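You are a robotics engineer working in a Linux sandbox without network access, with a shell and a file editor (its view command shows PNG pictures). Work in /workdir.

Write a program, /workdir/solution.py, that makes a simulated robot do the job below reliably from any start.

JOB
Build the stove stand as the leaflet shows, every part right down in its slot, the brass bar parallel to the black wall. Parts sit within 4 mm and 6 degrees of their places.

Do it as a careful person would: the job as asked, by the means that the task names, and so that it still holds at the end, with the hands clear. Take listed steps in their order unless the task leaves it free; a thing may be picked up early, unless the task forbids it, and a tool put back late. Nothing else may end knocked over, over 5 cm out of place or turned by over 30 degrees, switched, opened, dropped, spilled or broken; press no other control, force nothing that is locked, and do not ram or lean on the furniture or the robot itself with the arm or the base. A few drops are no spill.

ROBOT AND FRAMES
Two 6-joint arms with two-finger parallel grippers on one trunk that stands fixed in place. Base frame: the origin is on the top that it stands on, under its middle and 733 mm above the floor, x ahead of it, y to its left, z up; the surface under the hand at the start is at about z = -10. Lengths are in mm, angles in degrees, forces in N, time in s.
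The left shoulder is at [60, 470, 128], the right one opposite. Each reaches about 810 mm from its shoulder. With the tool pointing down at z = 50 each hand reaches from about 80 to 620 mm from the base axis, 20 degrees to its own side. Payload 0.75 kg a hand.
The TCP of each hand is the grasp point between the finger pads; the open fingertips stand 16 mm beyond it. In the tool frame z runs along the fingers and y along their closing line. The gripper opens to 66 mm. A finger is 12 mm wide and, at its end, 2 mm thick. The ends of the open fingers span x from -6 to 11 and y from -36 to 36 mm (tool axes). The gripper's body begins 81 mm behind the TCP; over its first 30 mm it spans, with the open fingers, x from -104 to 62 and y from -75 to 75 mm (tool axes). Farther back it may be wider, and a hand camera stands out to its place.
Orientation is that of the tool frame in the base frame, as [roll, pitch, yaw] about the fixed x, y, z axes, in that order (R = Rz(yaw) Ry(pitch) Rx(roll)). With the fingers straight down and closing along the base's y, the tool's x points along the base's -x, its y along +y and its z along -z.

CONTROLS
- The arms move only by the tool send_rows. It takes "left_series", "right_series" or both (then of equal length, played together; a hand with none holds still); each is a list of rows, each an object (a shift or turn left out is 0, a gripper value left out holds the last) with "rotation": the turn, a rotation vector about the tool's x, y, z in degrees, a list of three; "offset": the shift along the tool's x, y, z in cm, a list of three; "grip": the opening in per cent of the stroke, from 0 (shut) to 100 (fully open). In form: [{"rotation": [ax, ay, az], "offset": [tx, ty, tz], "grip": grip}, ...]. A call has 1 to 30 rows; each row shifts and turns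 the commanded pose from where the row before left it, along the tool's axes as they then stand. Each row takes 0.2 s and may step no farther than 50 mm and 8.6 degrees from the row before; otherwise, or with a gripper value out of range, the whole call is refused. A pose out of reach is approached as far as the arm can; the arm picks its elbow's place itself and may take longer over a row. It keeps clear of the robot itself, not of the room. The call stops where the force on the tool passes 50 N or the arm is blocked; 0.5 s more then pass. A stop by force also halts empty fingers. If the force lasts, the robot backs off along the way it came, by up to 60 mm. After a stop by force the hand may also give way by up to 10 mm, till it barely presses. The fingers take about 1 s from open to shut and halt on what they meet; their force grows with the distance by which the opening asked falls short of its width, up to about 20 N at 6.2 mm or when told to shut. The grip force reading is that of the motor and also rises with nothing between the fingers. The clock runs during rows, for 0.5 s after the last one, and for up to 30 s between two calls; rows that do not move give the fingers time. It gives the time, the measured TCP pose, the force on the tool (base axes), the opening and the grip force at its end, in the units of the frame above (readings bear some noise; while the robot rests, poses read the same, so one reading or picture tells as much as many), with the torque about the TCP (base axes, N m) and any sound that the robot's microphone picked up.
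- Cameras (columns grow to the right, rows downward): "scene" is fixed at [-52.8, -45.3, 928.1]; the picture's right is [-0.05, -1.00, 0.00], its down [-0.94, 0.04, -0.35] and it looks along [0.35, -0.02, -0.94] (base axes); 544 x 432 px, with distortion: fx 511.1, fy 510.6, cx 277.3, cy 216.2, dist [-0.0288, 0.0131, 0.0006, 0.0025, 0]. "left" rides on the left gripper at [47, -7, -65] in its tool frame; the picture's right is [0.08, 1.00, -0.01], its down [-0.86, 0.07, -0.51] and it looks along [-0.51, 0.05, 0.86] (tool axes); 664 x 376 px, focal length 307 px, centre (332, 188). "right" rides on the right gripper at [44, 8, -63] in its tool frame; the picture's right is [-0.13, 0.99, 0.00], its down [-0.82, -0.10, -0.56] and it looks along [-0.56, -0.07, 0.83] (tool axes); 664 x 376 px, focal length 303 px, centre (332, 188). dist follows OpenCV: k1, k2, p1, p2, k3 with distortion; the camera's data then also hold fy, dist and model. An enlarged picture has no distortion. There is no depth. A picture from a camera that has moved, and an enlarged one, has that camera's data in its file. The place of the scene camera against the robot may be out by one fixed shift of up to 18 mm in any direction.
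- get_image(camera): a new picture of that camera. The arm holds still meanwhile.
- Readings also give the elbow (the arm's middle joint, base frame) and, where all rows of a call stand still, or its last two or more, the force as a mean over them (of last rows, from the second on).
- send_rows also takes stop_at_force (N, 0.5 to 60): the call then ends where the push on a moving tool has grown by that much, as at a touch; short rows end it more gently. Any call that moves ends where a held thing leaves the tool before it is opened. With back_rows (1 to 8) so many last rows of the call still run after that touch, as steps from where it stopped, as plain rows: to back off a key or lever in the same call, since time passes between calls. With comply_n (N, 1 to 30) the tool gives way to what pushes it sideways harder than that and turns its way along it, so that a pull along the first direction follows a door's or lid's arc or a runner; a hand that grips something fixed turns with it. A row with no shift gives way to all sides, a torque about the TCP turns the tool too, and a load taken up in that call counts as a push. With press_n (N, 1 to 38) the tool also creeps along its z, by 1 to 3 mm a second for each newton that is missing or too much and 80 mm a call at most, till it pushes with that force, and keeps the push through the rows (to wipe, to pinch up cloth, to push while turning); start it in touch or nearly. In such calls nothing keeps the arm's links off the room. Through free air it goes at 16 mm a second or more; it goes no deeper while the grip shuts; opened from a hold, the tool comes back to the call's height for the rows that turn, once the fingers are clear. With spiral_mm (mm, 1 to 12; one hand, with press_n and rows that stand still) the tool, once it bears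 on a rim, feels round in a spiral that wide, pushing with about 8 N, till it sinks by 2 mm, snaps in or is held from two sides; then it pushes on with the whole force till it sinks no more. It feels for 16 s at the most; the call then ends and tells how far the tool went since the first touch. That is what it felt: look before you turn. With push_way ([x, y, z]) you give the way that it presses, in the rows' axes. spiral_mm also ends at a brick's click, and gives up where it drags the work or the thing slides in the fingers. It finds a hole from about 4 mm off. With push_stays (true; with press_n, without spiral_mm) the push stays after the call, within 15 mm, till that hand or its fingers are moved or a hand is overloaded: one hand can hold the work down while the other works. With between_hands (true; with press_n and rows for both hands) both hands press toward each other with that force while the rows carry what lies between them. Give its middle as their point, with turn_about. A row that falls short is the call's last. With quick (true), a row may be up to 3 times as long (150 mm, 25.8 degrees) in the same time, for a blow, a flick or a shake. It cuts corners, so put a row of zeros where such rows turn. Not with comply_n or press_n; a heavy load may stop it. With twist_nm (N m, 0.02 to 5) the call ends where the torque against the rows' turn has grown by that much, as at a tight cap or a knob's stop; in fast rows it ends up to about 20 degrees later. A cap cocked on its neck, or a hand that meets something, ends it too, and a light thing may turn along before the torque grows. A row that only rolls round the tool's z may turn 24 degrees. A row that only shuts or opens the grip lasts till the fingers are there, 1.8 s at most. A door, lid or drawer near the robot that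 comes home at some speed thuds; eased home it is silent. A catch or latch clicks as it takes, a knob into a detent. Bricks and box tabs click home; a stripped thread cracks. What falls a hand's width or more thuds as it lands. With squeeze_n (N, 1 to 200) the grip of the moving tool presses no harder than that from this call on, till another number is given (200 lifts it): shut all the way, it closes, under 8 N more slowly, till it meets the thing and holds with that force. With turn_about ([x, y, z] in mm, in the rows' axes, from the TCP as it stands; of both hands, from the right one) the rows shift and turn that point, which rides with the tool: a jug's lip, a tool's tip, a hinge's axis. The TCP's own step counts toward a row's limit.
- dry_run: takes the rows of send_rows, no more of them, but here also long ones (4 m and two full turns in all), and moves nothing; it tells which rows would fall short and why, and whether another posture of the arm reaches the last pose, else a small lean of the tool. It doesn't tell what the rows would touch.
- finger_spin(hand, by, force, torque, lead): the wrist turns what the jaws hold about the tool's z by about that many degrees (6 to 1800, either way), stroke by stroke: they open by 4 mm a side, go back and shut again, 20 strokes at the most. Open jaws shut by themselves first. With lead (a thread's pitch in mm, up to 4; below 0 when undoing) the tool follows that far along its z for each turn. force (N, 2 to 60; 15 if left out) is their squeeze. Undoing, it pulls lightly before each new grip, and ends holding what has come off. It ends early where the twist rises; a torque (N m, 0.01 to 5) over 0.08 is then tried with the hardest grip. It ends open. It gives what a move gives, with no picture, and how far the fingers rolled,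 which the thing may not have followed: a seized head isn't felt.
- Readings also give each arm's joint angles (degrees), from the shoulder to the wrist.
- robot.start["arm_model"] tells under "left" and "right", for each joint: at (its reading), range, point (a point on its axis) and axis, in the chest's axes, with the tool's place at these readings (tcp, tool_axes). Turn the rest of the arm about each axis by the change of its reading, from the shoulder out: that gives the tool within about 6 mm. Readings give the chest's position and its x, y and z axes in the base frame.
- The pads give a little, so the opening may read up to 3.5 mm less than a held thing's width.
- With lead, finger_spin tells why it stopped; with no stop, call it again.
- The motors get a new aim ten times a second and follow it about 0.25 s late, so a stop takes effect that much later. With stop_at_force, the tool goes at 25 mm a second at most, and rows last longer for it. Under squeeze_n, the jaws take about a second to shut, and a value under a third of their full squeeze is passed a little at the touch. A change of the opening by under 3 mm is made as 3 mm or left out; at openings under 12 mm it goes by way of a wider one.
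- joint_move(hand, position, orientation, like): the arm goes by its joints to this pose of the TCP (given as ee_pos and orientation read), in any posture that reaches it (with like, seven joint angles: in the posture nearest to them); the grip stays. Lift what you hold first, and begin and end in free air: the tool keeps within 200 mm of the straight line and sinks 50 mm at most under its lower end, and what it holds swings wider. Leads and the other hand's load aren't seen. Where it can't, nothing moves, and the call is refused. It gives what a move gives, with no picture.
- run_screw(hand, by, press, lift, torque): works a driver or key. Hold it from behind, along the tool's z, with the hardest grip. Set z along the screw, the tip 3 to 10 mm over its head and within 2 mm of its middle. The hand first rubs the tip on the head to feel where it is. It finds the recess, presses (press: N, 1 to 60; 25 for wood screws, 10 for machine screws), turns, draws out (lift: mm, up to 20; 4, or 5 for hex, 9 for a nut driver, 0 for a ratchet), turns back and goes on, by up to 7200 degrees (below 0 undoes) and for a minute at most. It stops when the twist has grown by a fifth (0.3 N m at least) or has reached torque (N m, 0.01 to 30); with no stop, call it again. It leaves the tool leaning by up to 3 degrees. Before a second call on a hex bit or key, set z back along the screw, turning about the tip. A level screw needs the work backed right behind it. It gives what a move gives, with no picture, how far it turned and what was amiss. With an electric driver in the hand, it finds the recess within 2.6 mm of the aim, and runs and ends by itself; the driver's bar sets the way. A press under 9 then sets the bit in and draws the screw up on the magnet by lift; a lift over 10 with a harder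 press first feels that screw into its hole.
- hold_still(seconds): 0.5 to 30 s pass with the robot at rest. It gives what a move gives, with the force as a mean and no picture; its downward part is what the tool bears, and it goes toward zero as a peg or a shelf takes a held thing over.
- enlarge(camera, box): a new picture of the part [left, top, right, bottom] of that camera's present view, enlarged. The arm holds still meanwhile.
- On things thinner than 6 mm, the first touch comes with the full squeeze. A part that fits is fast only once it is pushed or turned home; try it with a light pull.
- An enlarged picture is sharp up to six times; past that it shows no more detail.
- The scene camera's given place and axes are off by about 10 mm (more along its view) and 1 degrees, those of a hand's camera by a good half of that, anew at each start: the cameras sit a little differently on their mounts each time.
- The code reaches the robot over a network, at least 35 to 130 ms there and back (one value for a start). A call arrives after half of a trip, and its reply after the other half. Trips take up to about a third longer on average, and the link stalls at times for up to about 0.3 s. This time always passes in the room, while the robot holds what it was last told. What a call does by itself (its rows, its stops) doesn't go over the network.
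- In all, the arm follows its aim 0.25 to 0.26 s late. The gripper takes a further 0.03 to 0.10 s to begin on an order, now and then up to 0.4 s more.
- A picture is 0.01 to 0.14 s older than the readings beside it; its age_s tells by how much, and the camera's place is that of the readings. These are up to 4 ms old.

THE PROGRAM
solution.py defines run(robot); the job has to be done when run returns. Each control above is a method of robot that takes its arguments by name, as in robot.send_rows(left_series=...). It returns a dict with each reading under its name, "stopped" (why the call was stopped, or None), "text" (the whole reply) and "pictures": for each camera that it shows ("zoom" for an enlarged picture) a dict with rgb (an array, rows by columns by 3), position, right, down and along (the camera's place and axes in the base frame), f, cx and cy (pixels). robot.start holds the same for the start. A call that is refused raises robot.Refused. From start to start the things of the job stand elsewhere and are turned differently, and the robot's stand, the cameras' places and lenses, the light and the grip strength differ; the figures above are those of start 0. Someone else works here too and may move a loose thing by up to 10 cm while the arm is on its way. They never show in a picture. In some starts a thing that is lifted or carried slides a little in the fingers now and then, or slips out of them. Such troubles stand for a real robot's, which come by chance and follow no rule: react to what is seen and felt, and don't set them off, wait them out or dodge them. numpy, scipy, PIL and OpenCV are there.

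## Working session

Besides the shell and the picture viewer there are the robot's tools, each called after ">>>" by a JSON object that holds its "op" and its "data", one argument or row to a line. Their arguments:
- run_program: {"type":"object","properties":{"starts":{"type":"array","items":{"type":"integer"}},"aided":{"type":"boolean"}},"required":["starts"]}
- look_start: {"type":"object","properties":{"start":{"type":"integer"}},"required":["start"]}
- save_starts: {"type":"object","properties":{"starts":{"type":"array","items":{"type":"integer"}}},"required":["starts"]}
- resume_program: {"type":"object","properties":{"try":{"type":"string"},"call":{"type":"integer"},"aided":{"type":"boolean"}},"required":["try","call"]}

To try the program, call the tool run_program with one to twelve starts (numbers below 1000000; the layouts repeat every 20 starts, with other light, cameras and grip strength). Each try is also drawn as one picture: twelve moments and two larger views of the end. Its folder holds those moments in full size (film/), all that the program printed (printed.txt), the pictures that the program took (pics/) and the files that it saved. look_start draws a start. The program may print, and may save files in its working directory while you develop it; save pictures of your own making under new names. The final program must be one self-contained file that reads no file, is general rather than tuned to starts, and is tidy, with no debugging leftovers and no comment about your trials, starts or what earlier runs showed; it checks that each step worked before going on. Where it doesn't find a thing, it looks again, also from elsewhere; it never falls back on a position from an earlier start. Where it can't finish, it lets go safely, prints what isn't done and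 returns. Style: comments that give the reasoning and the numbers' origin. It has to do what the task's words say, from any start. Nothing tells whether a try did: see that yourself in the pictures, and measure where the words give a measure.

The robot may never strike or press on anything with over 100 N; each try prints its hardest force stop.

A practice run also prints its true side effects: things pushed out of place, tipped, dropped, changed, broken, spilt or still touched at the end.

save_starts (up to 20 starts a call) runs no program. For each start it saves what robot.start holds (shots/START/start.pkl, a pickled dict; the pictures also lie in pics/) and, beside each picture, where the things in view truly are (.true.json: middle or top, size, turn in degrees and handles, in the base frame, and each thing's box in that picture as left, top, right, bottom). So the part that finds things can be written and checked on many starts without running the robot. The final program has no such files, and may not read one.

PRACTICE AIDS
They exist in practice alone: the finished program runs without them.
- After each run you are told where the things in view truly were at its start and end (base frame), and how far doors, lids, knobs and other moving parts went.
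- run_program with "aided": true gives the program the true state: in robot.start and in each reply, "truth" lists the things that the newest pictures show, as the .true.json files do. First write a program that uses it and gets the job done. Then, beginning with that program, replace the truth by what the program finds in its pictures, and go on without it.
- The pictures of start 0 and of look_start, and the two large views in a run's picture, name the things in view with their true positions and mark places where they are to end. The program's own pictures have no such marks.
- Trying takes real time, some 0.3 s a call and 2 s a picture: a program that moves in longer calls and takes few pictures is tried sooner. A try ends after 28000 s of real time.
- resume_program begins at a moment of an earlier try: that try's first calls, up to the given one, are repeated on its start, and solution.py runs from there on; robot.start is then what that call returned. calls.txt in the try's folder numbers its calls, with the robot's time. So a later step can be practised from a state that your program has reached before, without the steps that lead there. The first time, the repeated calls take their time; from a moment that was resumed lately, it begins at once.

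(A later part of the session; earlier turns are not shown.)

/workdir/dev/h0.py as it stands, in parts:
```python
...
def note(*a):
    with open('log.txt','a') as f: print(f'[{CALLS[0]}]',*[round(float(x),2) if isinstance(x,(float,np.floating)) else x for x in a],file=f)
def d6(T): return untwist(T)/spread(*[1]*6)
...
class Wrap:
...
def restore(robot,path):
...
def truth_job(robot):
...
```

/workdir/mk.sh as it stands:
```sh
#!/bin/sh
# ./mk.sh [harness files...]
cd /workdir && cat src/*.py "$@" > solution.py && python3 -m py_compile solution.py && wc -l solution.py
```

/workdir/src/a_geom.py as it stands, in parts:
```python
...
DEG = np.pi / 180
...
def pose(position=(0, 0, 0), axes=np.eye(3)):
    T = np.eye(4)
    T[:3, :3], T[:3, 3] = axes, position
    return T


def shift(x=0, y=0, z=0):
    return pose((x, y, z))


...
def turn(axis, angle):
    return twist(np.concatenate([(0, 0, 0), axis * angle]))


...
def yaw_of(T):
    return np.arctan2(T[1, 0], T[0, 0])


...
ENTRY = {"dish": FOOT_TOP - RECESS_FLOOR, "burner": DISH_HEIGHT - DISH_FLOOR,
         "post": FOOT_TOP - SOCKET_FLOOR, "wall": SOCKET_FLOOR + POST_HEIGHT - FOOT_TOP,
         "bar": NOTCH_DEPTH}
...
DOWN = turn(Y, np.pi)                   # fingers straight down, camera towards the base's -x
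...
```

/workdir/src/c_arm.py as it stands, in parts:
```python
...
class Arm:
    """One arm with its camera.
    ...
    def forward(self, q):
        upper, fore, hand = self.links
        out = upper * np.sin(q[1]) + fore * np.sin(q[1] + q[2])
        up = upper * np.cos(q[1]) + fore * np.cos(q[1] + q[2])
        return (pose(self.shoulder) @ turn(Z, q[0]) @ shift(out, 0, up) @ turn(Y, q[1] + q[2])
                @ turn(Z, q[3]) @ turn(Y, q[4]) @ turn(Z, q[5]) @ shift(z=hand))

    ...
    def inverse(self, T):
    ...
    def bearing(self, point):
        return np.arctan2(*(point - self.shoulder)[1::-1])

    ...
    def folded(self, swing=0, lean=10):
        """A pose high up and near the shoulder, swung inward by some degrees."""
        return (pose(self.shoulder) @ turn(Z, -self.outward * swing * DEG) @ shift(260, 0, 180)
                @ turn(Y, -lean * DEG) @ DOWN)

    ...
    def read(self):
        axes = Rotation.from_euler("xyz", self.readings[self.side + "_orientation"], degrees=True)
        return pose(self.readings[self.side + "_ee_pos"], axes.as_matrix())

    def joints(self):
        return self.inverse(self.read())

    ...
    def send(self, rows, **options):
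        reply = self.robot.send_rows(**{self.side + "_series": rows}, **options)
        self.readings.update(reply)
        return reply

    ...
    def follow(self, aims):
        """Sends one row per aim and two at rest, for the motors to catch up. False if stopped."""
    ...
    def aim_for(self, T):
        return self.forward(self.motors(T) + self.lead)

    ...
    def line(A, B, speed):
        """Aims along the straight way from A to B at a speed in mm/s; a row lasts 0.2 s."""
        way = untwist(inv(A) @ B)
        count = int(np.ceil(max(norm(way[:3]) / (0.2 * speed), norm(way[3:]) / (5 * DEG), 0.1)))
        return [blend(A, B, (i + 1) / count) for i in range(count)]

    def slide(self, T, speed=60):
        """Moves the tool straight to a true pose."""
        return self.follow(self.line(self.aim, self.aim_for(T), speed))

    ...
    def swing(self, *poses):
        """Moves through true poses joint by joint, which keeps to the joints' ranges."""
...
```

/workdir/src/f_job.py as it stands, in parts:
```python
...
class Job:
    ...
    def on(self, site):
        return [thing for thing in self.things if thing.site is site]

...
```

```bash
cd /workdir; cat $(ls -d runs/* | tail -1)/log.txt | cut -c1-420
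```

```text
[54] A straight
[58] [ 0.53  1.06 -0.71  0.67  0.03  0.13] [ -0.3    0.03 -12.59   0.37   0.04   0.06] [ 3.4 -9.2  0.5]
[62] [-0.48  0.2  -3.29  0.27  0.24  0.04] [ -0.49   0.02 -12.69   0.27   0.05   0.06] [  5.6 -14.9  -0.5]
[66] [ 0.14  0.57 -0.3   0.46 -0.16  0.03] [ 0.11  0.69 -7.8   0.46 -0.16  0.04] [ 1.5 -3.6  1.4]
[70] [ 1.22  0.18  3.21  0.26 -0.16  0.02] [ 0.17  0.52 -8.3   0.36 -0.06  0.15] [ 0.6 -3.1 -0.3]
[74] [ 0.02  0.54 -0.5   0.36 -0.06  0.03] [ 0.27  1.14 -9.51  0.46 -0.06  0.05] [ 1.9 -5.4  0.8]
[78] [ 0.45  1.63 -1.51  0.57  0.03  0.04] [ 0.36  1.25 -6.91  0.46 -0.06  0.15] [ 1.4 -3.6  1. ]
[82] [ 0.42  1.43 -1.71  0.57  0.03  0.04] [ 0.54  1.23 -5.9   0.47  0.03  0.04] [ 1.8 -2.7  1.1]
[86] [ 0.24  1.54 -3.41  0.57  0.03  0.04] [ 0.43  1.05 -6.3   0.46 -0.06  0.04] [ 1.9 -3.1  1.5]
[90] [ 1.43  0.45  1.31  0.36 -0.06  0.03] [  0.33   1.65 -10.91   0.56  -0.06   0.15] [ 2.3 -7.3 -0.2]
[94] [ 1.63 -0.65  4.33  0.06 -0.15  0.02] [  0.27   1.09 -10.1    0.36  -0.05   0.25] [ 2.4 -5.5  0.3]
[98] [-0.03  1.36  5.89  0.46 -0.05  0.22] [ 1.87 -5.01 -0.57 -0.96 -0.42 -0.16] [ 3.2 -6.5  9.8]
[102] [ 0.58  1.4  -0.72  0.77 -0.07  0.23] [ 0.61  0.95 -1.99  0.05 -0.24  0.24] [ 2.8 -6.1  5.7]
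[106] [ 0.78  0.63  2.01  0.26 -0.15  0.13] [ 0.68  1.08 -6.6   0.36 -0.15  0.24] [-0.8  1.   1.2]
[110] [ 1.07 -1.82  5.95 -0.15 -0.24  0.22] [ 1.47 -3.04 -0.69 -0.85 -0.13 -0.06] [ 2.8 -4.4 13.3]
[110] B spiral
[114] [ 0.76  2.63 -1.32  0.36 -0.05  0.24] [  2.37   3.31 -18.03  -1.27  -0.59   1.1 ] [ 0.4 -0.8  6.3] 18.5 t: 210.3
 went since the first touch: [0.4, 2.9, -0.1]
chest position: [-0.2, 0.0, 128.1]
chest axes: [[1.0, 0.0, 0.0001], [0.0, 1.0, 0.0], [-0.0001, 0.0, 1.0]]
[118] [-1.87 -2.84  1.05 -0.03  0.04 -0.57] [-12.98  -4.46  -0.94  -1.06  -0.38  -0.55] [ 3.5 -9.3  8.7] 10.6 t: 225.8
 
[122] REPLY stopped in row 3 (left hand): it sank and bears again, or is held from two sides; the commanded pose is now the measured one ["left joints allow a turn about the tool's z of: [150.0, -190.0]", 'the left tool went since the first touch: [-0.6, 0.6, -9.1]', 'stopped in row 3 (left hand): it sank and bears again, or is held from two sides; the commanded pose is now the measured one']
[122] [ 1.14  4.9  -5.75  1.29  0.41  0.25] [  1.85   1.72 -18.26  -1.87  -0.41  -0.6 ] [ 0.8 -2.1  4.9] 10.0 t: 240.3
 
[126] REPLY stopped in row 3 (left hand): it sank and bears again, or is held from two sides; the commanded pose is now the measured one ["left joints allow a turn about the tool's z of: [150.0, -190.0]", 'the left tool went since the first touch: [2.6, 0.9, -12.0]', 'stopped in row 3 (left hand): it sank and bears again, or is held from two sides; the commanded pose is now the measured one']
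[126] [-0.35  0.25  3.14 -0.34  0.07  0.14] [  1.87   1.05 -12.77  -0.03   0.14  -0.03] [ 1.9 -6.   6.4] 6.3 t: 251.7
 
[130] REPLY stopped in row 3 (left hand): it sank and bears again, or is held from two sides; the commanded pose is now the measured one ["left joints allow a turn about the tool's z of: [150.0, -190.0]", 'the left tool went since the first touch: [-1.6, 1.3, 1.5]', 'stopped in row 3 (left hand): it sank and bears again, or is held from two sides; the commanded pose is now the measured one']
[130] [ 2.21  2.13 -0.19  0.17  0.14  0.04] [ 1.19  3.47  1.39 -0.04 -0.15  0.14] [-3.9  7.7 -2.2] 8.4 t: 264.8
 
[130] C corner
[137] [0.08 1.5 ] 
 [-3.74 -0.34  3.76 -6.49  7.42  0.01] [-2.53 -1.52  0.13 -7.02  7.12  0.21] 
 [ 6.44  4.56  1.26 -7.41  6.99 -0.  ] [ 4.02  3.52  8.95 -0.98 -1.02  0.04] 
  -> [ 2.44  0.69  5.2  -1.37 -0.6   0.15] [-2.   5.7 -0.6]
[144] [-1.46 -0.32] 
 [-4.17 -3.01  4.18 -6.7   7.13 -0.09] [-4.13 -3.29  0.14 -7.11  7.04  0.  ] 
 [ 1.98  3.42  1.13 -7.69  7.12 -0.22] [ 1.86  1.02  6.85 -0.77 -0.63 -0.07] 
  -> [ 0.   -2.48  4.82 -1.26 -0.3  -0.06] [-2.5  6.  -0.6]
[151] [-0.94  1.17] 
 [-3.12 -1.15  4.56 -6.51  7.31  0.21] [-2.34 -1.46  0.14 -7.22  6.93  0.01] 
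 [ 3.17  4.52  1.09 -7.59  7.02 -0.31] [ 2.52  2.61  6.13 -0.68 -1.03 -0.17] 
  -> [ 1.39 -0.94  5.92 -1.37 -0.7  -0.06] [0.  1.1 0.3]
[158] [ 0.2  -1.49] 
 [-3.62 -3.11  2.89 -6.6   7.32  0.01] [-1.94 -4.27  0.46 -6.9   7.23 -0.  ] 
 [ 6.19  5.06  1.19 -7.41  7.19  0.09] [ 6.02  0.51  9.57 -0.57 -0.64  0.12] 
  -> [ 4.03 -1.66  5.91 -0.95 -0.22  0.23] [-3.   8.3 -1.3]
[165] [-1.42 -0.47] 
 [-3.75 -2.82  3.01 -6.7   7.33  0.  ] [-3.03 -3.96  0.   -7.33  7.03  0.19] 
 [ 2.74  3.7   1.16 -7.5   6.92 -0.2 ] [ 2.97  0.47  8.96 -0.68 -1.02  0.02] 
  -> [ 0.85 -2.95  8.23 -1.37 -0.7   0.03] [ 0.4 -0.4  1.2]
[172] [ 0.04 -1.5 ] 
 [-2.27 -3.9   3.66 -6.53  7.12  0.32] [-2.8  -4.79  0.05 -7.4   7.14 -0.12] 
 [ 3.57  1.95  1.29 -7.78  7.22 -0.34] [ 3.73 -0.75  8.38 -0.77 -0.63 -0.18] 
  -> [ 1.5  -2.61  1.32 -1.15 -0.21 -0.05] [ 1.8 -5.1 -0.3]
[179] [1.18 0.92] 
 [-1.69 -2.28  4.28 -6.71  7.12  0.01] [-1.36 -2.4  -0.28 -7.41  7.13 -0.01] 
 [ 6.6   5.65  1.14 -7.6   7.29 -0.03] [ 4.95  2.96  6.43 -0.46 -0.46 -0.37] 
  -> [ 3.63 -1.67  6.65 -1.46 -0.22 -0.36] [ 0.3 -2.   1.2]
[186] [-1.23 -0.86] 
 [-3.59 -3.1   2.69 -6.69  7.23 -0.19] [-3.94 -4.35  0.01 -7.19  7.24 -0.21] 
 [ 2.83  3.79  1.1  -7.38  7.31 -0.32] [ 2.5   2.16  8.43 -0.47 -0.65 -0.37] 
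  -> [ 1.04 -1.97  4.63 -1.36 -0.31 -0.26] [ 1.6 -3.2  1.6]
```

```bash
cd /workdir
cat > dev/x4.py <<'EOF'
def run(robot):
    job,ex=restore(robot,'/workdir/runs/011_start29/ck54.pkl');s=job.scale;arm=job.arms[0];part=job.on(arm)[0]
    E=job.foot.pose()@shift(z=ENTRY['post']*s)@ex['seat']
    tool=lambda L:E@L@inv(part.local)
    err=lambda:d6(inv(E)@part.pose())
    Q=lambda:np.delete(arm.readings['left_joint angles'],2)
    arm.slide(tool(shift(z=70)));arm.slide(tool(shift(z=35)))
    rg=np.random.default_rng(1);q0=arm.inverse(arm.aim);W=np.array([0,0,0,1,1,1.])*DEG
    for name,prof in(('2,0',[2,0]),('2,2,0',[2,2,0]),('3,3,2,1,0',[3,3,2,1,0]),('3,3,0',[3,3,0]),('1.2',[1.2,1.2,0]),('decay',[2,-1.6,1.2,-.9,.6,-.3,0])):
        R=[]
        for i in range(8):
            q=q0+W*rg.normal(size=6)*.25
            arm.follow([arm.forward(q+W*p) for p in prof]);R.append(np.r_[(arm.joints()-q)/DEG,arm.read()[:3,3]-arm.aim[:3,3]])
        note(name,'mean',np.mean(R,0),'std',np.std(R,0))
    for n in (1,2,4):
        note('j2 only',n)
        for i in range(4):
            for d in (1.6,-1.6):
                a=arm.joints();q=arm.inverse(arm.aim);arm.follow([arm.forward(q+np.eye(6)[1]*d*DEG*(k+1)/n) for k in range(n)])
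                note(d,(arm.joints()-a)/DEG,(arm.joints()-arm.inverse(arm.aim))/DEG)
            arm.follow([arm.forward(q0+W*p) for p in (2,2,0)])
EOF
./mk.sh dev/h0.py dev/x4.py
```

```text
1027 solution.py
```

>>> {"op": "resume_program", "data": {
  "try": "011_start29",
  "call": 54
}}

```text
start 29: the program ran to its end; ended at 247 s after 86 calls; force stops 0; side effects: ss post0 is still touched; picture: runs/013_start29/film.png
truly, at the start (base frame, mm): cast foot middle [213.0, -1.0, 11.0], turned -172.0 degrees; priming dish middle [361.0, -5.0, 7.0], turned -85.0 degrees; purple burner middle [267.0, 259.0, 16.0], turned -93.0 degrees; grooved post middle [398.0, 334.0, 48.0], turned 87.0 degrees; grooved post middle [396.0, 288.0, 48.0], turned 87.0 degrees; grooved post middle [394.0, 242.0, 48.0], turned 87.0 degrees; grooved post middle [391.0, 196.0, 48.0], turned 87.0 degrees; vented wall middle [306.0, -318.0, 37.0], turned -168.0 degrees; vented wall middle [298.0, -283.0, 37.0], turned -168.0 degrees; vented wall middle [291.0, -249.0, 37.0], turned -168.0 degrees; port wall middle [284.0, -217.0, 37.0], turned -168.0 degrees; brass cross bar middle [269.0, -147.0, 21.0], turned -168.0 degrees; steel cross bar middle [276.0, -181.0, 21.0], turned -168.0 degrees; plate holder middle [287.0, -232.0, 9.0], turned -78.0 degrees; post holder middle [395.0, 265.0, 10.0], turned -93.0 degrees; leaflet middle [558.0, -17.0, 130.0], turned -95.0 degrees
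truly, at the end (base frame, mm): cast foot middle [213.0, -1.0, 11.0], turned -172.0 degrees; priming dish middle [361.0, -5.0, 7.0], turned -85.0 degrees; purple burner middle [267.0, 259.0, 16.0], turned -93.0 degrees; grooved post middle [269.0, -40.0, 88.0], turned 8.0 degrees; grooved post middle [392.0, 289.0, 48.0], turned 89.0 degrees; grooved post middle [391.0, 243.0, 48.0], turned 89.0 degrees; grooved post middle [390.0, 197.0, 48.0], turned 89.0 degrees; vented wall middle [306.0, -318.0, 37.0], turned -168.0 degrees; vented wall middle [298.0, -283.0, 37.0], turned -168.0 degrees; vented wall middle [291.0, -249.0, 37.0], turned -168.0 degrees; port wall middle [284.0, -217.0, 37.0], turned -168.0 degrees; brass cross bar middle [269.0, -147.0, 21.0], turned -168.0 degrees; steel cross bar middle [276.0, -181.0, 21.0], turned -168.0 degrees; plate holder middle [287.0, -232.0, 9.0], turned -78.0 degrees; leaflet middle [558.0, -17.0, 130.0], turned -95.0 degrees; post holder middle [392.0, 266.0, 10.0], turned -91.0 degrees
```

```bash
cd /workdir; cat $(ls -d runs/* | tail -1)/log.txt | cut -c1-420
```

```text
[64] 2,0 mean [ -0.03   1.95  -0.86   0.39   0.8    0.06   0.76   0.75 -14.22] std [0.02 0.36 0.64 0.18 0.32 0.13 0.65 1.03 1.68]
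[72] 2,2,0 mean [-0.04  1.67 -1.5   0.39  0.95 -0.04  1.21 -0.49 -8.3 ] std [0.01 0.08 0.9  0.16 0.54 0.15 0.8  0.73 4.19]
[80] 3,3,2,1,0 mean [ -0.03   1.64  -0.99   0.46   0.53   0.08   1.56  -0.38 -10.61] std [0.03 0.04 0.3  0.14 0.15 0.11 0.56 0.73 1.68]
[88] 3,3,0 mean [ -0.04   1.65  -1.05   0.43   0.82   0.07   1.07   0.31 -10.37] std [0.01 0.04 0.52 0.09 0.47 0.14 0.32 0.33 2.43]
[96] 1.2 mean [ -0.02   1.58  -0.13   0.4    0.14   0.13   0.96   0.64 -14.47] std [0.02 0.12 0.47 0.14 0.3  0.17 0.5  0.86 1.43]
[104] decay mean [-0.04  1.51 -0.97  0.19  0.48 -0.15  0.69 -0.89 -9.45] std [0.05 0.05 0.35 0.1  0.22 0.09 0.64 0.5  1.8 ]
[104] j2 only 1
[105] 1.6 [ 0.01  0.32  0.55  0.02 -0.46  0.  ] [-0.11  0.27 -0.87  0.13  0.3  -0.05]
[106] -1.6 [-0.01 -0.   -0.82 -0.    0.82 -0.01] [-0.12  1.87 -1.69  0.13  1.12 -0.06]
[108] 1.6 [-0.   -0.08  0.83  0.03 -0.65 -0.  ] [-0.1   0.16 -0.09  0.29 -0.12 -0.3 ]
[109] -1.6 [-0.03  0.09 -1.17 -0.06  0.89 -0.03] [-0.13  1.85 -1.26  0.24  0.77 -0.34]
[111] 1.6 [ 0.01  0.4   0.44 -0.04 -0.62 -0.  ] [-0.14  0.75 -1.67  0.5   0.81 -0.01]
[112] -1.6 [-0.02  0.09 -0.12 -0.    0.02 -0.02] [-0.16  2.45 -1.79  0.5   0.83 -0.03]
[114] 1.6 [-0.01 -0.15  0.79 -0.02 -1.05 -0.01] [-0.11  0.53 -0.67  0.49  0.36 -0.09]
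[115] -1.6 [ 0.03  0.09 -1.63 -0.1   0.84  0.02] [-0.09  2.21 -2.3   0.38  1.2  -0.07]
[116] j2 only 2
[117] 1.6 [ 0.03  0.43  0.18 -0.48 -0.47  0.04] [-0.08  0.91 -1.77  0.21  0.84  0.01]
[118] -1.6 [-0.02 -0.05 -0.13  0.03  0.28 -0.02] [-0.1   2.46 -1.9   0.24  1.11 -0.01]
[120] 1.6 [ 0.04  0.08 -0.18 -0.07  0.23  0.02] [-0.08  0.87 -1.35  0.33  0.84  0.02]
[121] -1.6 [-0.01  0.15 -1.42 -0.04  0.45  0.  ] [-0.09  2.62 -2.78  0.29  1.29  0.02]
[123] 1.6 [ 0.01  0.16  0.69  0.03 -0.76  0.01] [-0.07  1.22 -1.92  0.29  0.97 -0.08]
[124] -1.6 [-0.01  0.07 -1.15 -0.11  0.69 -0.02] [-0.08  2.89 -3.07  0.18  1.66 -0.1 ]
[126] 1.6 [-0.01 -0.03  1.45  0.05 -0.92 -0.02] [-0.08  1.21 -1.03  0.51  0.44  0.04]
[127] -1.6 [-0.   -0.13 -0.41 -0.11  0.17 -0.01] [-0.08  2.68 -1.44  0.4   0.6   0.03]
[128] j2 only 4
[129] 1.6 [-0.01 -0.1  -0.07  0.07  0.04  0.01] [-0.06  0.55 -0.99  0.57  0.52  0.18]
[130] -1.6 [-0.03  0.16 -1.23 -0.02  0.65 -0.02] [-0.08  2.31 -2.22  0.55  1.17  0.16]
[132] 1.6 [-0.04 -0.05  1.16  0.06 -0.92 -0.03] [-0.05  0.66 -1.12  0.18  0.35 -0.07]
[133] -1.6 [ 0.04  0.09 -0.58  0.17  0.34  0.07] [-0.01  2.35 -1.71  0.35  0.68  0.  ]
[135] 1.6 [ 0.04  0.01  0.06 -0.07  0.05  0.03] [ 0.    0.8  -1.08  0.41  0.52  0.21]
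[136] -1.6 [-0.03 -0.16 -0.39  0.05  0.01 -0.02] [-0.03  2.23 -1.47  0.45  0.53  0.2 ]
[138] 1.6 [ 0.01  0.13  0.77  0.03 -0.8   0.01] [-0.02  1.03 -1.6   0.27  0.74  0.08]
[139] -1.6 [-0.03  0.16 -0.67 -0.03  0.41 -0.04] [-0.05  2.79 -2.26  0.24  1.15  0.04]
```

```bash
cd /workdir
cat > dev/x4.py <<'EOF'
def run(robot):
    job,ex=restore(robot,'/workdir/runs/011_start29/ck54.pkl');s=job.scale;arm=job.arms[0];part=job.on(arm)[0]
    E=job.foot.pose()@shift(z=ENTRY['post']*s)@ex['seat']
    Rr=turn(Z,arm.bearing(E[:3,3])-yaw_of(E))
    tool=lambda L:E@Rr@L@inv(Rr)@inv(part.local)
    err=lambda:d6(inv(E@Rr)@part.pose()@Rr)
    rg=np.random.default_rng(1)
    arm.slide(tool(shift(z=70)));arm.slide(tool(shift(z=35)))
    for i in range(4): note('hold',err(),arm.readings['left_joint angles']);arm.send([{}]*10)
    for v in (15,30,60,120):
        R=[]
        for z in np.linspace(40,26,8):
            top=arm.aim_for(tool(shift(z=65)));low=arm.aim_for(tool(shift(z=z)))
            arm.follow(arm.line(arm.aim,top,80)+[top]*2+arm.line(top,low,v));R.append(err()-[0,0,z,0,0,0])
        note(v,'mean',np.mean(R,0),'std',np.std(R,0),'\n',np.array(R)[:,:3].T)
    for st,g in((3,0),(3,.7),(1.5,.7)):
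        arm.slide(tool(shift(z=100)));arm.slide(tool(shift(z=75)));o=np.zeros(2);R=[]
        for i in range(16):
            z=75-st*i;o-=g*err()[:2];arm.slide(tool(shift(*o,z)));R.append(err()-[0,0,z,0,0,0])
        note('creep',st,g,o,'mean',np.mean(R,0),'std',np.std(R,0),'\n',np.array(R)[:,:3].T)
EOF
./mk.sh dev/h0.py dev/x4.py
```

```text
1026 solution.py
```

>>> {"op": "resume_program", "data": {
  "try": "011_start29",
  "call": 54
}}

```text
start 29: the program ran to its end; ended at 281 s after 92 calls; force stops 0; side effects: ss post0 is still touched; picture: runs/014_start29/film.png
truly, at the start (base frame, mm): cast foot middle [213.0, -1.0, 11.0], turned -172.0 degrees; priming dish middle [361.0, -5.0, 7.0], turned -85.0 degrees; purple burner middle [267.0, 259.0, 16.0], turned -93.0 degrees; grooved post middle [398.0, 334.0, 48.0], turned 87.0 degrees; grooved post middle [396.0, 288.0, 48.0], turned 87.0 degrees; grooved post middle [394.0, 242.0, 48.0], turned 87.0 degrees; grooved post middle [391.0, 196.0, 48.0], turned 87.0 degrees; vented wall middle [306.0, -318.0, 37.0], turned -168.0 degrees; vented wall middle [298.0, -283.0, 37.0], turned -168.0 degrees; vented wall middle [291.0, -249.0, 37.0], turned -168.0 degrees; port wall middle [284.0, -217.0, 37.0], turned -168.0 degrees; brass cross bar middle [269.0, -147.0, 21.0], turned -168.0 degrees; steel cross bar middle [276.0, -181.0, 21.0], turned -168.0 degrees; plate holder middle [287.0, -232.0, 9.0], turned -78.0 degrees; post holder middle [395.0, 265.0, 10.0], turned -93.0 degrees; leaflet middle [558.0, -17.0, 130.0], turned -95.0 degrees
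truly, at the end (base frame, mm): cast foot middle [213.0, -1.0, 11.0], turned -172.0 degrees; priming dish middle [361.0, -5.0, 7.0], turned -85.0 degrees; purple burner middle [267.0, 259.0, 16.0], turned -93.0 degrees; grooved post middle [269.0, -41.0, 104.0], turned 9.0 degrees; grooved post middle [392.0, 289.0, 48.0], turned 89.0 degrees; grooved post middle [391.0, 243.0, 48.0], turned 89.0 degrees; grooved post middle [390.0, 197.0, 48.0], turned 89.0 degrees; vented wall middle [306.0, -318.0, 37.0], turned -168.0 degrees; vented wall middle [298.0, -283.0, 37.0], turned -168.0 degrees; vented wall middle [291.0, -249.0, 37.0], turned -168.0 degrees; port wall middle [284.0, -217.0, 37.0], turned -168.0 degrees; brass cross bar middle [269.0, -147.0, 21.0], turned -168.0 degrees; steel cross bar middle [276.0, -181.0, 21.0], turned -168.0 degrees; plate holder middle [287.0, -232.0, 9.0], turned -78.0 degrees; leaflet middle [558.0, -17.0, 130.0], turned -95.0 degrees; post holder middle [392.0, 266.0, 10.0], turned -91.0 degrees
```

```bash
cd /workdir; cat $(ls -d runs/* | tail -1)/log.txt | cut -c1-420
```

```text
[56] hold [-1.76  0.26 20.67  0.15  1.39 -0.22] [67.4, 48.0, 0.0, 36.4, -0.3, 98.9, -16.3]
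[57] hold [-1.76  0.26 20.67  0.15  1.39 -0.22] [67.4, 48.0, 0.0, 36.4, -0.3, 98.9, -16.3]
[58] hold [-1.76  0.26 20.67  0.15  1.39 -0.22] [67.4, 48.0, 0.0, 36.4, -0.3, 98.9, -16.3]
[59] hold [-1.76  0.26 20.67  0.15  1.39 -0.22] [67.4, 48.0, 0.0, 36.4, -0.3, 98.9, -16.3]
[68] 15 mean [ -0.36   0.82 -12.94   0.03   1.35  -0.08] std [0.66 0.2  1.27 0.03 0.07 0.22] 
 [[ -1.31  -0.62  -0.68  -0.24  -0.93   0.63  -0.45   0.7 ]
 [  1.22   1.04   0.85   0.69   0.88   0.68   0.59   0.63]
 [-14.71 -13.21 -12.51 -13.1  -13.11 -10.49 -14.5  -11.89]]
[69] REPLY None ['left hand out of reach, approached as far as the arm can: row 3 (row 3: the arm is stretched; short by 4.0 mm and 0.0 degrees)', "left joints allow a turn about the tool's z of: [150.0, -190.0]"]
[76] 30 mean [ -2.43   0.03 -10.31  -0.02   1.35   0.14] std [ 2.69  0.29 13.37  0.05  0.67  0.12] 
 [[  4.5   -2.62  -2.45  -3.69  -3.49  -4.32  -4.18  -3.23]
 [  0.67  -0.02   0.03   0.18   0.14  -0.24  -0.18  -0.32]
 [ 25.02 -15.63 -16.63 -15.84 -14.64 -15.05 -14.05 -15.64]]
[84] 60 mean [ -3.66   0.15 -16.22  -0.07   1.72   0.06] std [0.64 0.55 0.86 0.02 0.08 0.06] 
 [[ -3.28  -4.16  -3.52  -3.49  -2.59  -3.67  -3.64  -4.96]
 [ -0.6   -0.67  -0.26   0.83   0.74   0.5    0.27   0.4 ]
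 [-15.04 -16.25 -17.44 -16.44 -14.83 -17.24 -16.24 -16.26]]
[92] 120 mean [ -3.11   0.27 -16.06  -0.07   1.76   0.03] std [0.75 0.12 0.67 0.   0.   0.06] 
 [[ -4.2   -2.84  -2.88  -2.33  -1.78  -3.67  -3.66  -3.53]
 [  0.33   0.21   0.34   0.24   0.24   0.04   0.5    0.23]
 [-16.95 -16.43 -15.23 -16.73 -16.22 -14.94 -16.34 -15.64]]
[110] creep 3 0 [0. 0.] mean [ -2.77  -0.87 -12.05  -0.06   1.4    0.06] std [0.59 0.13 6.14 0.02 0.64 0.08] 
 [[ -3.59  -1.86  -1.9   -1.45  -3.19  -3.31  -3.27  -2.93  -2.85  -2.12  -2.76  -2.81  -3.34  -3.02  -3.    -2.93]
 [ -0.86  -1.    -0.91  -0.97  -0.79  -0.95  -0.95  -0.75  -0.66  -0.83  -0.67  -0.95  -0.72  -0.83  -1.14  -1.04]
 [  1.4    1.73  -6.9   -3.89 -15.23 -15.73 -15.53 -15.23 -14.93 -15.72 -15.23 -14.33 -15.84 -15.94 -15.84 -15.54]]
[128] creep 3 0.7 [3.19 2.54] mean [ -0.08  -0.09 -12.83  -0.08   1.37  -0.06] std [1.01 0.34 4.78 0.04 0.56 0.03] 
 [[ -2.59  -0.6    0.87   2.09   0.06   0.99  -0.02  -0.69   0.97  -0.74  -0.4   -0.9   -0.29   0.25  -0.24  -0.01]
 [ -0.42  -0.33  -0.41  -0.36  -0.24  -0.17  -0.09  -0.24  -0.19  -0.08  -0.19  -0.45   0.45   0.26   0.32   0.73]
 [ -7.91  -8.18  -2.55  -1.73 -15.59 -13.38 -16.79 -15.2  -13.88 -16.1  -14.5  -16.21 -15.9  -15.59 -16.   -15.8 ]]
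[146] creep 1.5 0.7 [2.76 0.62] mean [-0.07  0.05 -9.15 -0.55  1.   -0.02] std [1.   0.64 5.76 0.04 0.67 0.05] 
 [[ -1.69  -1.71  -0.93   0.1    0.01   1.13   1.27   1.95  -0.79  -0.7    0.81  -0.15   0.08   0.54  -0.61  -0.39]
 [ -1.98  -0.26  -0.08   0.41   0.22   0.7    0.58   0.53   0.51   0.47   0.7   -0.18  -0.16   0.09  -0.41  -0.39]
 [ -0.86  -9.98  -5.56  -4.14  -1.84  -0.62  -4.13  -3.52 -15.98 -14.48 -11.55 -15.57 -14.57 -15.56 -14.78 -13.28]]
```

```bash
cd /workdir
cat > dev/x4.py <<'EOF'
def run(robot):
    rd=dict(robot.start);arms=[Arm(Wrap(robot),h,rd) for h in('left','right')]
    for a in arms:a.swing(a.folded())
    arm=arms[0]
    for r in (300,420,520):
        T=lambda z:shift(60+r,470,z)@DOWN
        arm.swing(T(170));note('r',r,arm.joints()/DEG)
        for z in (130,100,90,80,90,100,130,100,90,100,120,90):
            arm.slide(T(z),40);e=d6(inv(T(z))@arm.read())*[-1,1,-1,-1,1,-1]
            note(z,e[[0,2,4]].round(1),((arm.joints()-arm.inverse(arm.aim))/DEG)[[1,2,4]].round(1),(arm.joints()/DEG)[1].round(1),rd['left_contact_force'][::2])
        arm.slide(T(170))
EOF
./mk.sh dev/h0.py dev/x4.py
```

```text
1017 solution.py
```

>>> {"op": "run_program", "data": {
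  "starts": [29,20],
  "aided": true
}}

```text
start 29: the program ran to its end; ended at 81 s after 44 calls; force stops 0; side effects: none; picture: runs/015_start29/film.png
truly, at the start (base frame, mm): cast foot middle [213.0, -1.0, 11.0], turned -172.0 degrees; priming dish middle [361.0, -5.0, 7.0], turned -85.0 degrees; purple burner middle [267.0, 259.0, 16.0], turned -93.0 degrees; grooved post middle [398.0, 334.0, 48.0], turned 87.0 degrees; grooved post middle [396.0, 288.0, 48.0], turned 87.0 degrees; grooved post middle [394.0, 242.0, 48.0], turned 87.0 degrees; grooved post middle [391.0, 196.0, 48.0], turned 87.0 degrees; vented wall middle [306.0, -318.0, 37.0], turned -168.0 degrees; vented wall middle [298.0, -283.0, 37.0], turned -168.0 degrees; vented wall middle [291.0, -249.0, 37.0], turned -168.0 degrees; port wall middle [284.0, -217.0, 37.0], turned -168.0 degrees; brass cross bar middle [269.0, -147.0, 21.0], turned -168.0 degrees; steel cross bar middle [276.0, -181.0, 21.0], turned -168.0 degrees; plate holder middle [287.0, -232.0, 9.0], turned -78.0 degrees; post holder middle [395.0, 265.0, 10.0], turned -93.0 degrees; leaflet middle [558.0, -17.0, 130.0], turned -95.0 degrees
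truly, at the end (base frame, mm): cast foot middle [213.0, -1.0, 11.0], turned -172.0 degrees; priming dish middle [361.0, -5.0, 7.0], turned -85.0 degrees; purple burner middle [267.0, 259.0, 16.0], turned -93.0 degrees; grooved post middle [398.0, 334.0, 48.0], turned 87.0 degrees; grooved post middle [396.0, 288.0, 48.0], turned 87.0 degrees; grooved post middle [394.0, 242.0, 48.0], turned 87.0 degrees; grooved post middle [391.0, 196.0, 48.0], turned 87.0 degrees; vented wall middle [306.0, -318.0, 37.0], turned -168.0 degrees; vented wall middle [298.0, -283.0, 37.0], turned -168.0 degrees; vented wall middle [291.0, -249.0, 37.0], turned -168.0 degrees; port wall middle [284.0, -217.0, 37.0], turned -168.0 degrees; brass cross bar middle [269.0, -147.0, 21.0], turned -168.0 degrees; steel cross bar middle [276.0, -181.0, 21.0], turned -168.0 degrees; post holder middle [395.0, 265.0, 10.0], turned -93.0 degrees; plate holder middle [287.0, -232.0, 9.0], turned -78.0 degrees

start 20: the program ran to its end; ended at 83 s after 44 calls; force stops 0; side effects: none; picture: runs/015_start20/film.png
truly, at the start (base frame, mm): cast foot middle [267.0, -64.0, 1.0], turned 10.0 degrees; priming dish middle [171.0, 223.0, -3.0], turned 68.0 degrees; purple burner middle [170.0, 85.0, 6.0], turned 158.0 degrees; grooved post middle [365.0, 222.0, 36.0], turned 96.0 degrees; grooved post middle [369.0, 178.0, 36.0], turned 96.0 degrees; grooved post middle [373.0, 135.0, 36.0], turned -172.0 degrees; grooved post middle [378.0, 91.0, 36.0], turned -82.0 degrees; vented wall middle [348.0, -411.0, 26.0], turned 164.0 degrees; vented wall middle [357.0, -379.0, 26.0], turned 164.0 degrees; vented wall middle [366.0, -347.0, 26.0], turned 164.0 degrees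; port wall middle [375.0, -317.0, 26.0], turned 164.0 degrees; brass cross bar middle [394.0, -252.0, 10.0], turned 164.0 degrees; steel cross bar middle [385.0, -283.0, 10.0], turned 164.0 degrees; leaflet middle [538.0, 54.0, 115.0], turned -91.0 degrees; post holder middle [371.0, 156.0, 0.0], turned -84.0 degrees; plate holder middle [371.0, -331.0, -1.0], turned -106.0 degrees
truly, at the end (base frame, mm): cast foot middle [267.0, -64.0, 1.0], turned 10.0 degrees; priming dish middle [171.0, 223.0, -3.0], turned 68.0 degrees; purple burner middle [170.0, 85.0, 6.0], turned 158.0 degrees; grooved post middle [365.0, 222.0, 36.0], turned 96.0 degrees; grooved post middle [369.0, 178.0, 36.0], turned 96.0 degrees; grooved post middle [373.0, 135.0, 36.0], turned -172.0 degrees; grooved post middle [378.0, 91.0, 36.0], turned -82.0 degrees; vented wall middle [348.0, -411.0, 26.0], turned 164.0 degrees; vented wall middle [357.0, -379.0, 26.0], turned 164.0 degrees; vented wall middle [366.0, -347.0, 26.0], turned 164.0 degrees; port wall middle [375.0, -317.0, 26.0], turned 164.0 degrees; brass cross bar middle [394.0, -252.0, 10.0], turned 164.0 degrees; steel cross bar middle [385.0, -283.0, 10.0], turned 164.0 degrees; plate holder middle [371.0, -331.0, -1.0], turned -106.0 degrees; post holder middle [371.0, 156.0, 0.0], turned -84.0 degrees; leaflet middle [538.0, 54.0, 115.0], turned -91.0 degrees
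```

```bash
cd /workdir; paste runs/015_start29/log.txt runs/015_start20/log.txt | sed 's/\[[0-9]*\] //g; s/  */ /g'
```

```text
r 300 [ 0.56 1.13 101.04 -0.72 77.53 0.62]	r 300 [ 0.8 0.81 101.2 -1.24 77.51 0.97]
130 [ 0.2 1.6 -0.2] [-0.2 -0.1 0.1] 3.3 [0.1, 1.9]	130 [-0.9 1.8 -0.5] [-0.6 0.3 -0.2] 2.9 [0.3, 3.5]
100 [ 1. 1.7 -0.3] [-0.2 -0.2 0. ] 5.7 [1.2, 2.2]	100 [ 0.6 1.5 -0.5] [-0.3 0.1 -0.2] 5.5 [1.0, 2.1]
90 [-0.4 0.3 -0.2] [-0.2 0.2 -0.2] 6.5 [0.3, 2.8]	90 [ 0.1 2.1 -0.6] [-0.5 0.2 -0.2] 6.2 [0.4, 2.5]
80 [-0. 1.3 -0.3] [-0.3 0.1 -0.1] 7.4 [0.0, 2.5]	80 [-0.1 1.6 -0.5] [-0.5 0.2 -0.2] 7.2 [0.2, 3.1]
90 [-2.9 -6.9 0.9] [ 0.7 0.7 -0.5] 7.5 [-0.4, -2.5]	90 [-4.3 -7.9 0.9] [ 0.6 1.1 -0.7] 7.3 [-1.8, -3.0]
100 [-4.6 -6.8 1.2] [ 0.5 0.9 -0.2] 6.4 [0.3, -3.9]	100 [-4. -8.2 1. ] [ 0.7 1. -0.7] 6.5 [0.3, -4.2]
130 [-2. -6.8 1.1] [ 0.8 0.5 -0.2] 4.3 [0.6, -3.2]	130 [-3.7 -8.7 1. ] [ 0.6 1.2 -0.7] 4.0 [-0.6, -4.2]
100 [ 0.8 2.3 -0.3] [-0.2 -0.2 0.2] 5.6 [0.1, 3.5]	100 [ 0.7 2. -0.5] [-0.4 -0. -0.1] 5.4 [1.0, 3.3]
90 [ 1.7 1.5 -0.2] [ 0. -0.4 0.1] 6.8 [0.3, 1.9]	90 [ 0.7 1.5 -0.5] [-0.3 0.1 -0.2] 6.4 [1.0, 2.2]
100 [-2.6 -6.9 1.2] [ 0.9 0.5 -0.2] 6.8 [0.2, -3.9]	100 [-4.1 -8.2 0.9] [ 0.6 1.1 -0.8] 6.4 [1.0, -3.7]
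120 [-3.5 -6.3 1.1] [ 0.5 0.7 -0.2] 4.8 [1.2, -3.8]	120 [-3.9 -8.4 1. ] [ 0.6 1.1 -0.7] 4.8 [0.6, -3.4]
90 [ 0.7 1.2 -0.2] [-0.1 -0.1 0. ] 6.7 [0.4, 1.1]	90 [ 0.3 1.9 -0.5] [-0.4 0.1 -0.1] 6.3 [1.6, 2.0]
r 420 [ 0.18 23.63 74.11 -0.7 82.57 0.27]	r 420 [ 0.66 23.14 75.1 -1.21 81.87 0.73]
130 [-0.6 0.1 -0. ] [-0.1 0.1 -0. ] 25.0 [1.3, 2.0]	130 [-0.5 0.3 -0.3] [-0.3 0.4 -0.4] 24.8 [1.6, 2.4]
100 [ 0.1 1.8 -0.1] [-0.2 -0.1 0.2] 26.6 [0.0, 2.7]	100 [-0.3 2.4 -0.4] [-0.5 0.2 -0.1] 26.3 [1.8, 2.7]
90 [-0.8 1.3 -0.1] [-0.3 0.2 0. ] 27.2 [0.3, 2.3]	90 [-0.4 1.1 -0.4] [-0.4 0.4 -0.4] 27.0 [1.2, 2.9]
80 [ 0.1 1.4 -0. ] [-0.1 -0.2 0.2] 28.1 [-0.1, 2.1]	80 [-0.3 2.1 -0.3] [-0.4 0.2 -0.1] 27.7 [1.2, 1.9]
90 [-2.3 -6.6 1. ] [ 0.7 0.3 -0. ] 28.1 [-1.9, -2.5]	90 [-3.8 -7.4 0.7] [ 0.3 1.1 -0.7] 27.7 [-4.0, -2.1]
100 [ -3.5 -11.7 1.7] [ 1.2 0.6 -0.1] 28.0 [1.2, -3.7]	100 [ -4.2 -12.8 1.4] [ 1. 1.2 -0.7] 27.7 [-0.4, -4.0]
130 [ -2.4 -12.6 1.7] [ 1.3 0.6 -0.2] 26.4 [1.9, -3.5]	130 [ -3.1 -13.9 1.5] [ 1.1 1.2 -0.8] 26.2 [0.9, -2.7]
100 [-0.5 2. -0.1] [-0.3 0. 0.2] 26.5 [0.6, 1.9]	100 [-0.6 1.7 -0.4] [-0.5 0.3 -0.3] 26.3 [0.6, 1.6]
90 [ 0.2 1.6 -0.1] [-0.1 -0.1 0.2] 27.3 [-0.3, 1.5]	90 [ 0.4 1.5 -0.4] [-0.3 0.1 -0.2] 27.1 [1.1, 3.0]
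100 [-3.4 -8.6 1. ] [ 0.6 0.9 -0.5] 27.4 [-0.2, -1.6]	100 [-3.4 -8.4 0.8] [ 0.5 1.1 -0.7] 27.2 [-2.8, -3.4]
120 [ -2.9 -12.2 1.7] [ 1.2 0.6 -0.2] 26.9 [0.0, -2.9]	120 [ -3. -14.1 1.5] [ 1.2 1.1 -0.8] 26.8 [0.8, -3.3]
90 [-0.1 1.3 -0.1] [-0.2 -0. 0.1] 27.3 [0.6, 2.0]	90 [-0. 0.9 -0.4] [-0.3 0.3 -0.4] 27.1 [0.3, 2.0]
r 520 [ 0.17 46.06 38.67 -0.7 95.67 0.1 ]	r 520 [ 0.46 46.09 39.1 -1.2 95.12 0.45]
130 [-0.8 0.1 0. ] [-0.2 0.3 -0.1] 45.9 [-0.1, 2.8]	130 [-0.9 0.4 -0.1] [-0.3 0.5 -0.3] 45.7 [0.4, 1.6]
100 [-1.1 -1.8 0.2] [-0. 0.4 -0.2] 46.7 [1.4, 1.5]	100 [-0.1 1. -0.2] [-0.2 0.2 -0.2] 46.4 [2.7, 3.2]
90 [ 0.1 0.5 -0. ] [ 0. -0.1 0.1] 47.1 [0.7, 2.5]	90 [ 0.1 1.3 -0.3] [-0.3 0.2 -0.3] 46.7 [1.4, 2.2]
80 [ 0.1 0.6 -0. ] [-0. -0.1 0.1] 47.4 [1.1, 2.3]	80 [ 0.1 1.1 -0.2] [-0.2 0.1 -0.1] 47.2 [1.0, 2.8]
90 [-1.2 -4.9 0.7] [0.5 0.1 0.1] 47.5 [-5.2, -2.5]	90 [-3.2 -8.1 0.7] [ 0.1 1.3 -0.8] 47.1 [-6.8, -2.1]
100 [ -3. -11.1 1.4] [ 0.8 0.7 -0.1] 47.5 [-3.5, -1.9]	100 [ -3.1 -11.2 1.1] [ 0.6 1.2 -0.6] 47.2 [-4.8, -2.4]
130 [ -3.3 -18.5 2.2] [ 1.4 1.1 -0.3] 47.5 [1.3, -2.8]	130 [ -2.4 -19.2 1.8] [ 1.3 1.5 -0.9] 47.3 [-0.8, -2.3]
100 [-0.1 -4.8 0.6] [ 0.6 -0.2 0.1] 47.3 [4.3, 1.2]	100 [-0.2 -6.3 0.5] [ 0.6 0.2 -0.3] 47.2 [5.2, 1.7]
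90 [-0.3 -1.7 0.3] [ 0.2 -0.1 0.2] 47.3 [3.2, 1.8]	90 [-1. -4. 0.3] [ 0.2 0.5 -0.4] 47.2 [5.1, 2.0]
100 [-2.7 -9.4 1.1] [ 0.6 0.8 -0.3] 47.3 [-2.7, -0.9]	100 [ -2.7 -10.7 1. ] [ 0.6 1.1 -0.7] 47.2 [-3.8, -1.3]
120 [ -2.7 -14.8 1.7] [ 1.1 0.9 -0.3] 47.4 [1.5, -1.4]	120 [ -3.3 -18.3 1.8] [ 1.2 1.5 -0.9] 47.3 [0.0, -3.2]
90 [0.5 0.1 0.1] [ 0.2 -0.4 0.3] 47.2 [1.2, 1.6]	90 [-0.7 -3.4 0.3] [ 0.2 0.3 -0.2] 47.2 [2.8, 2.2]
```

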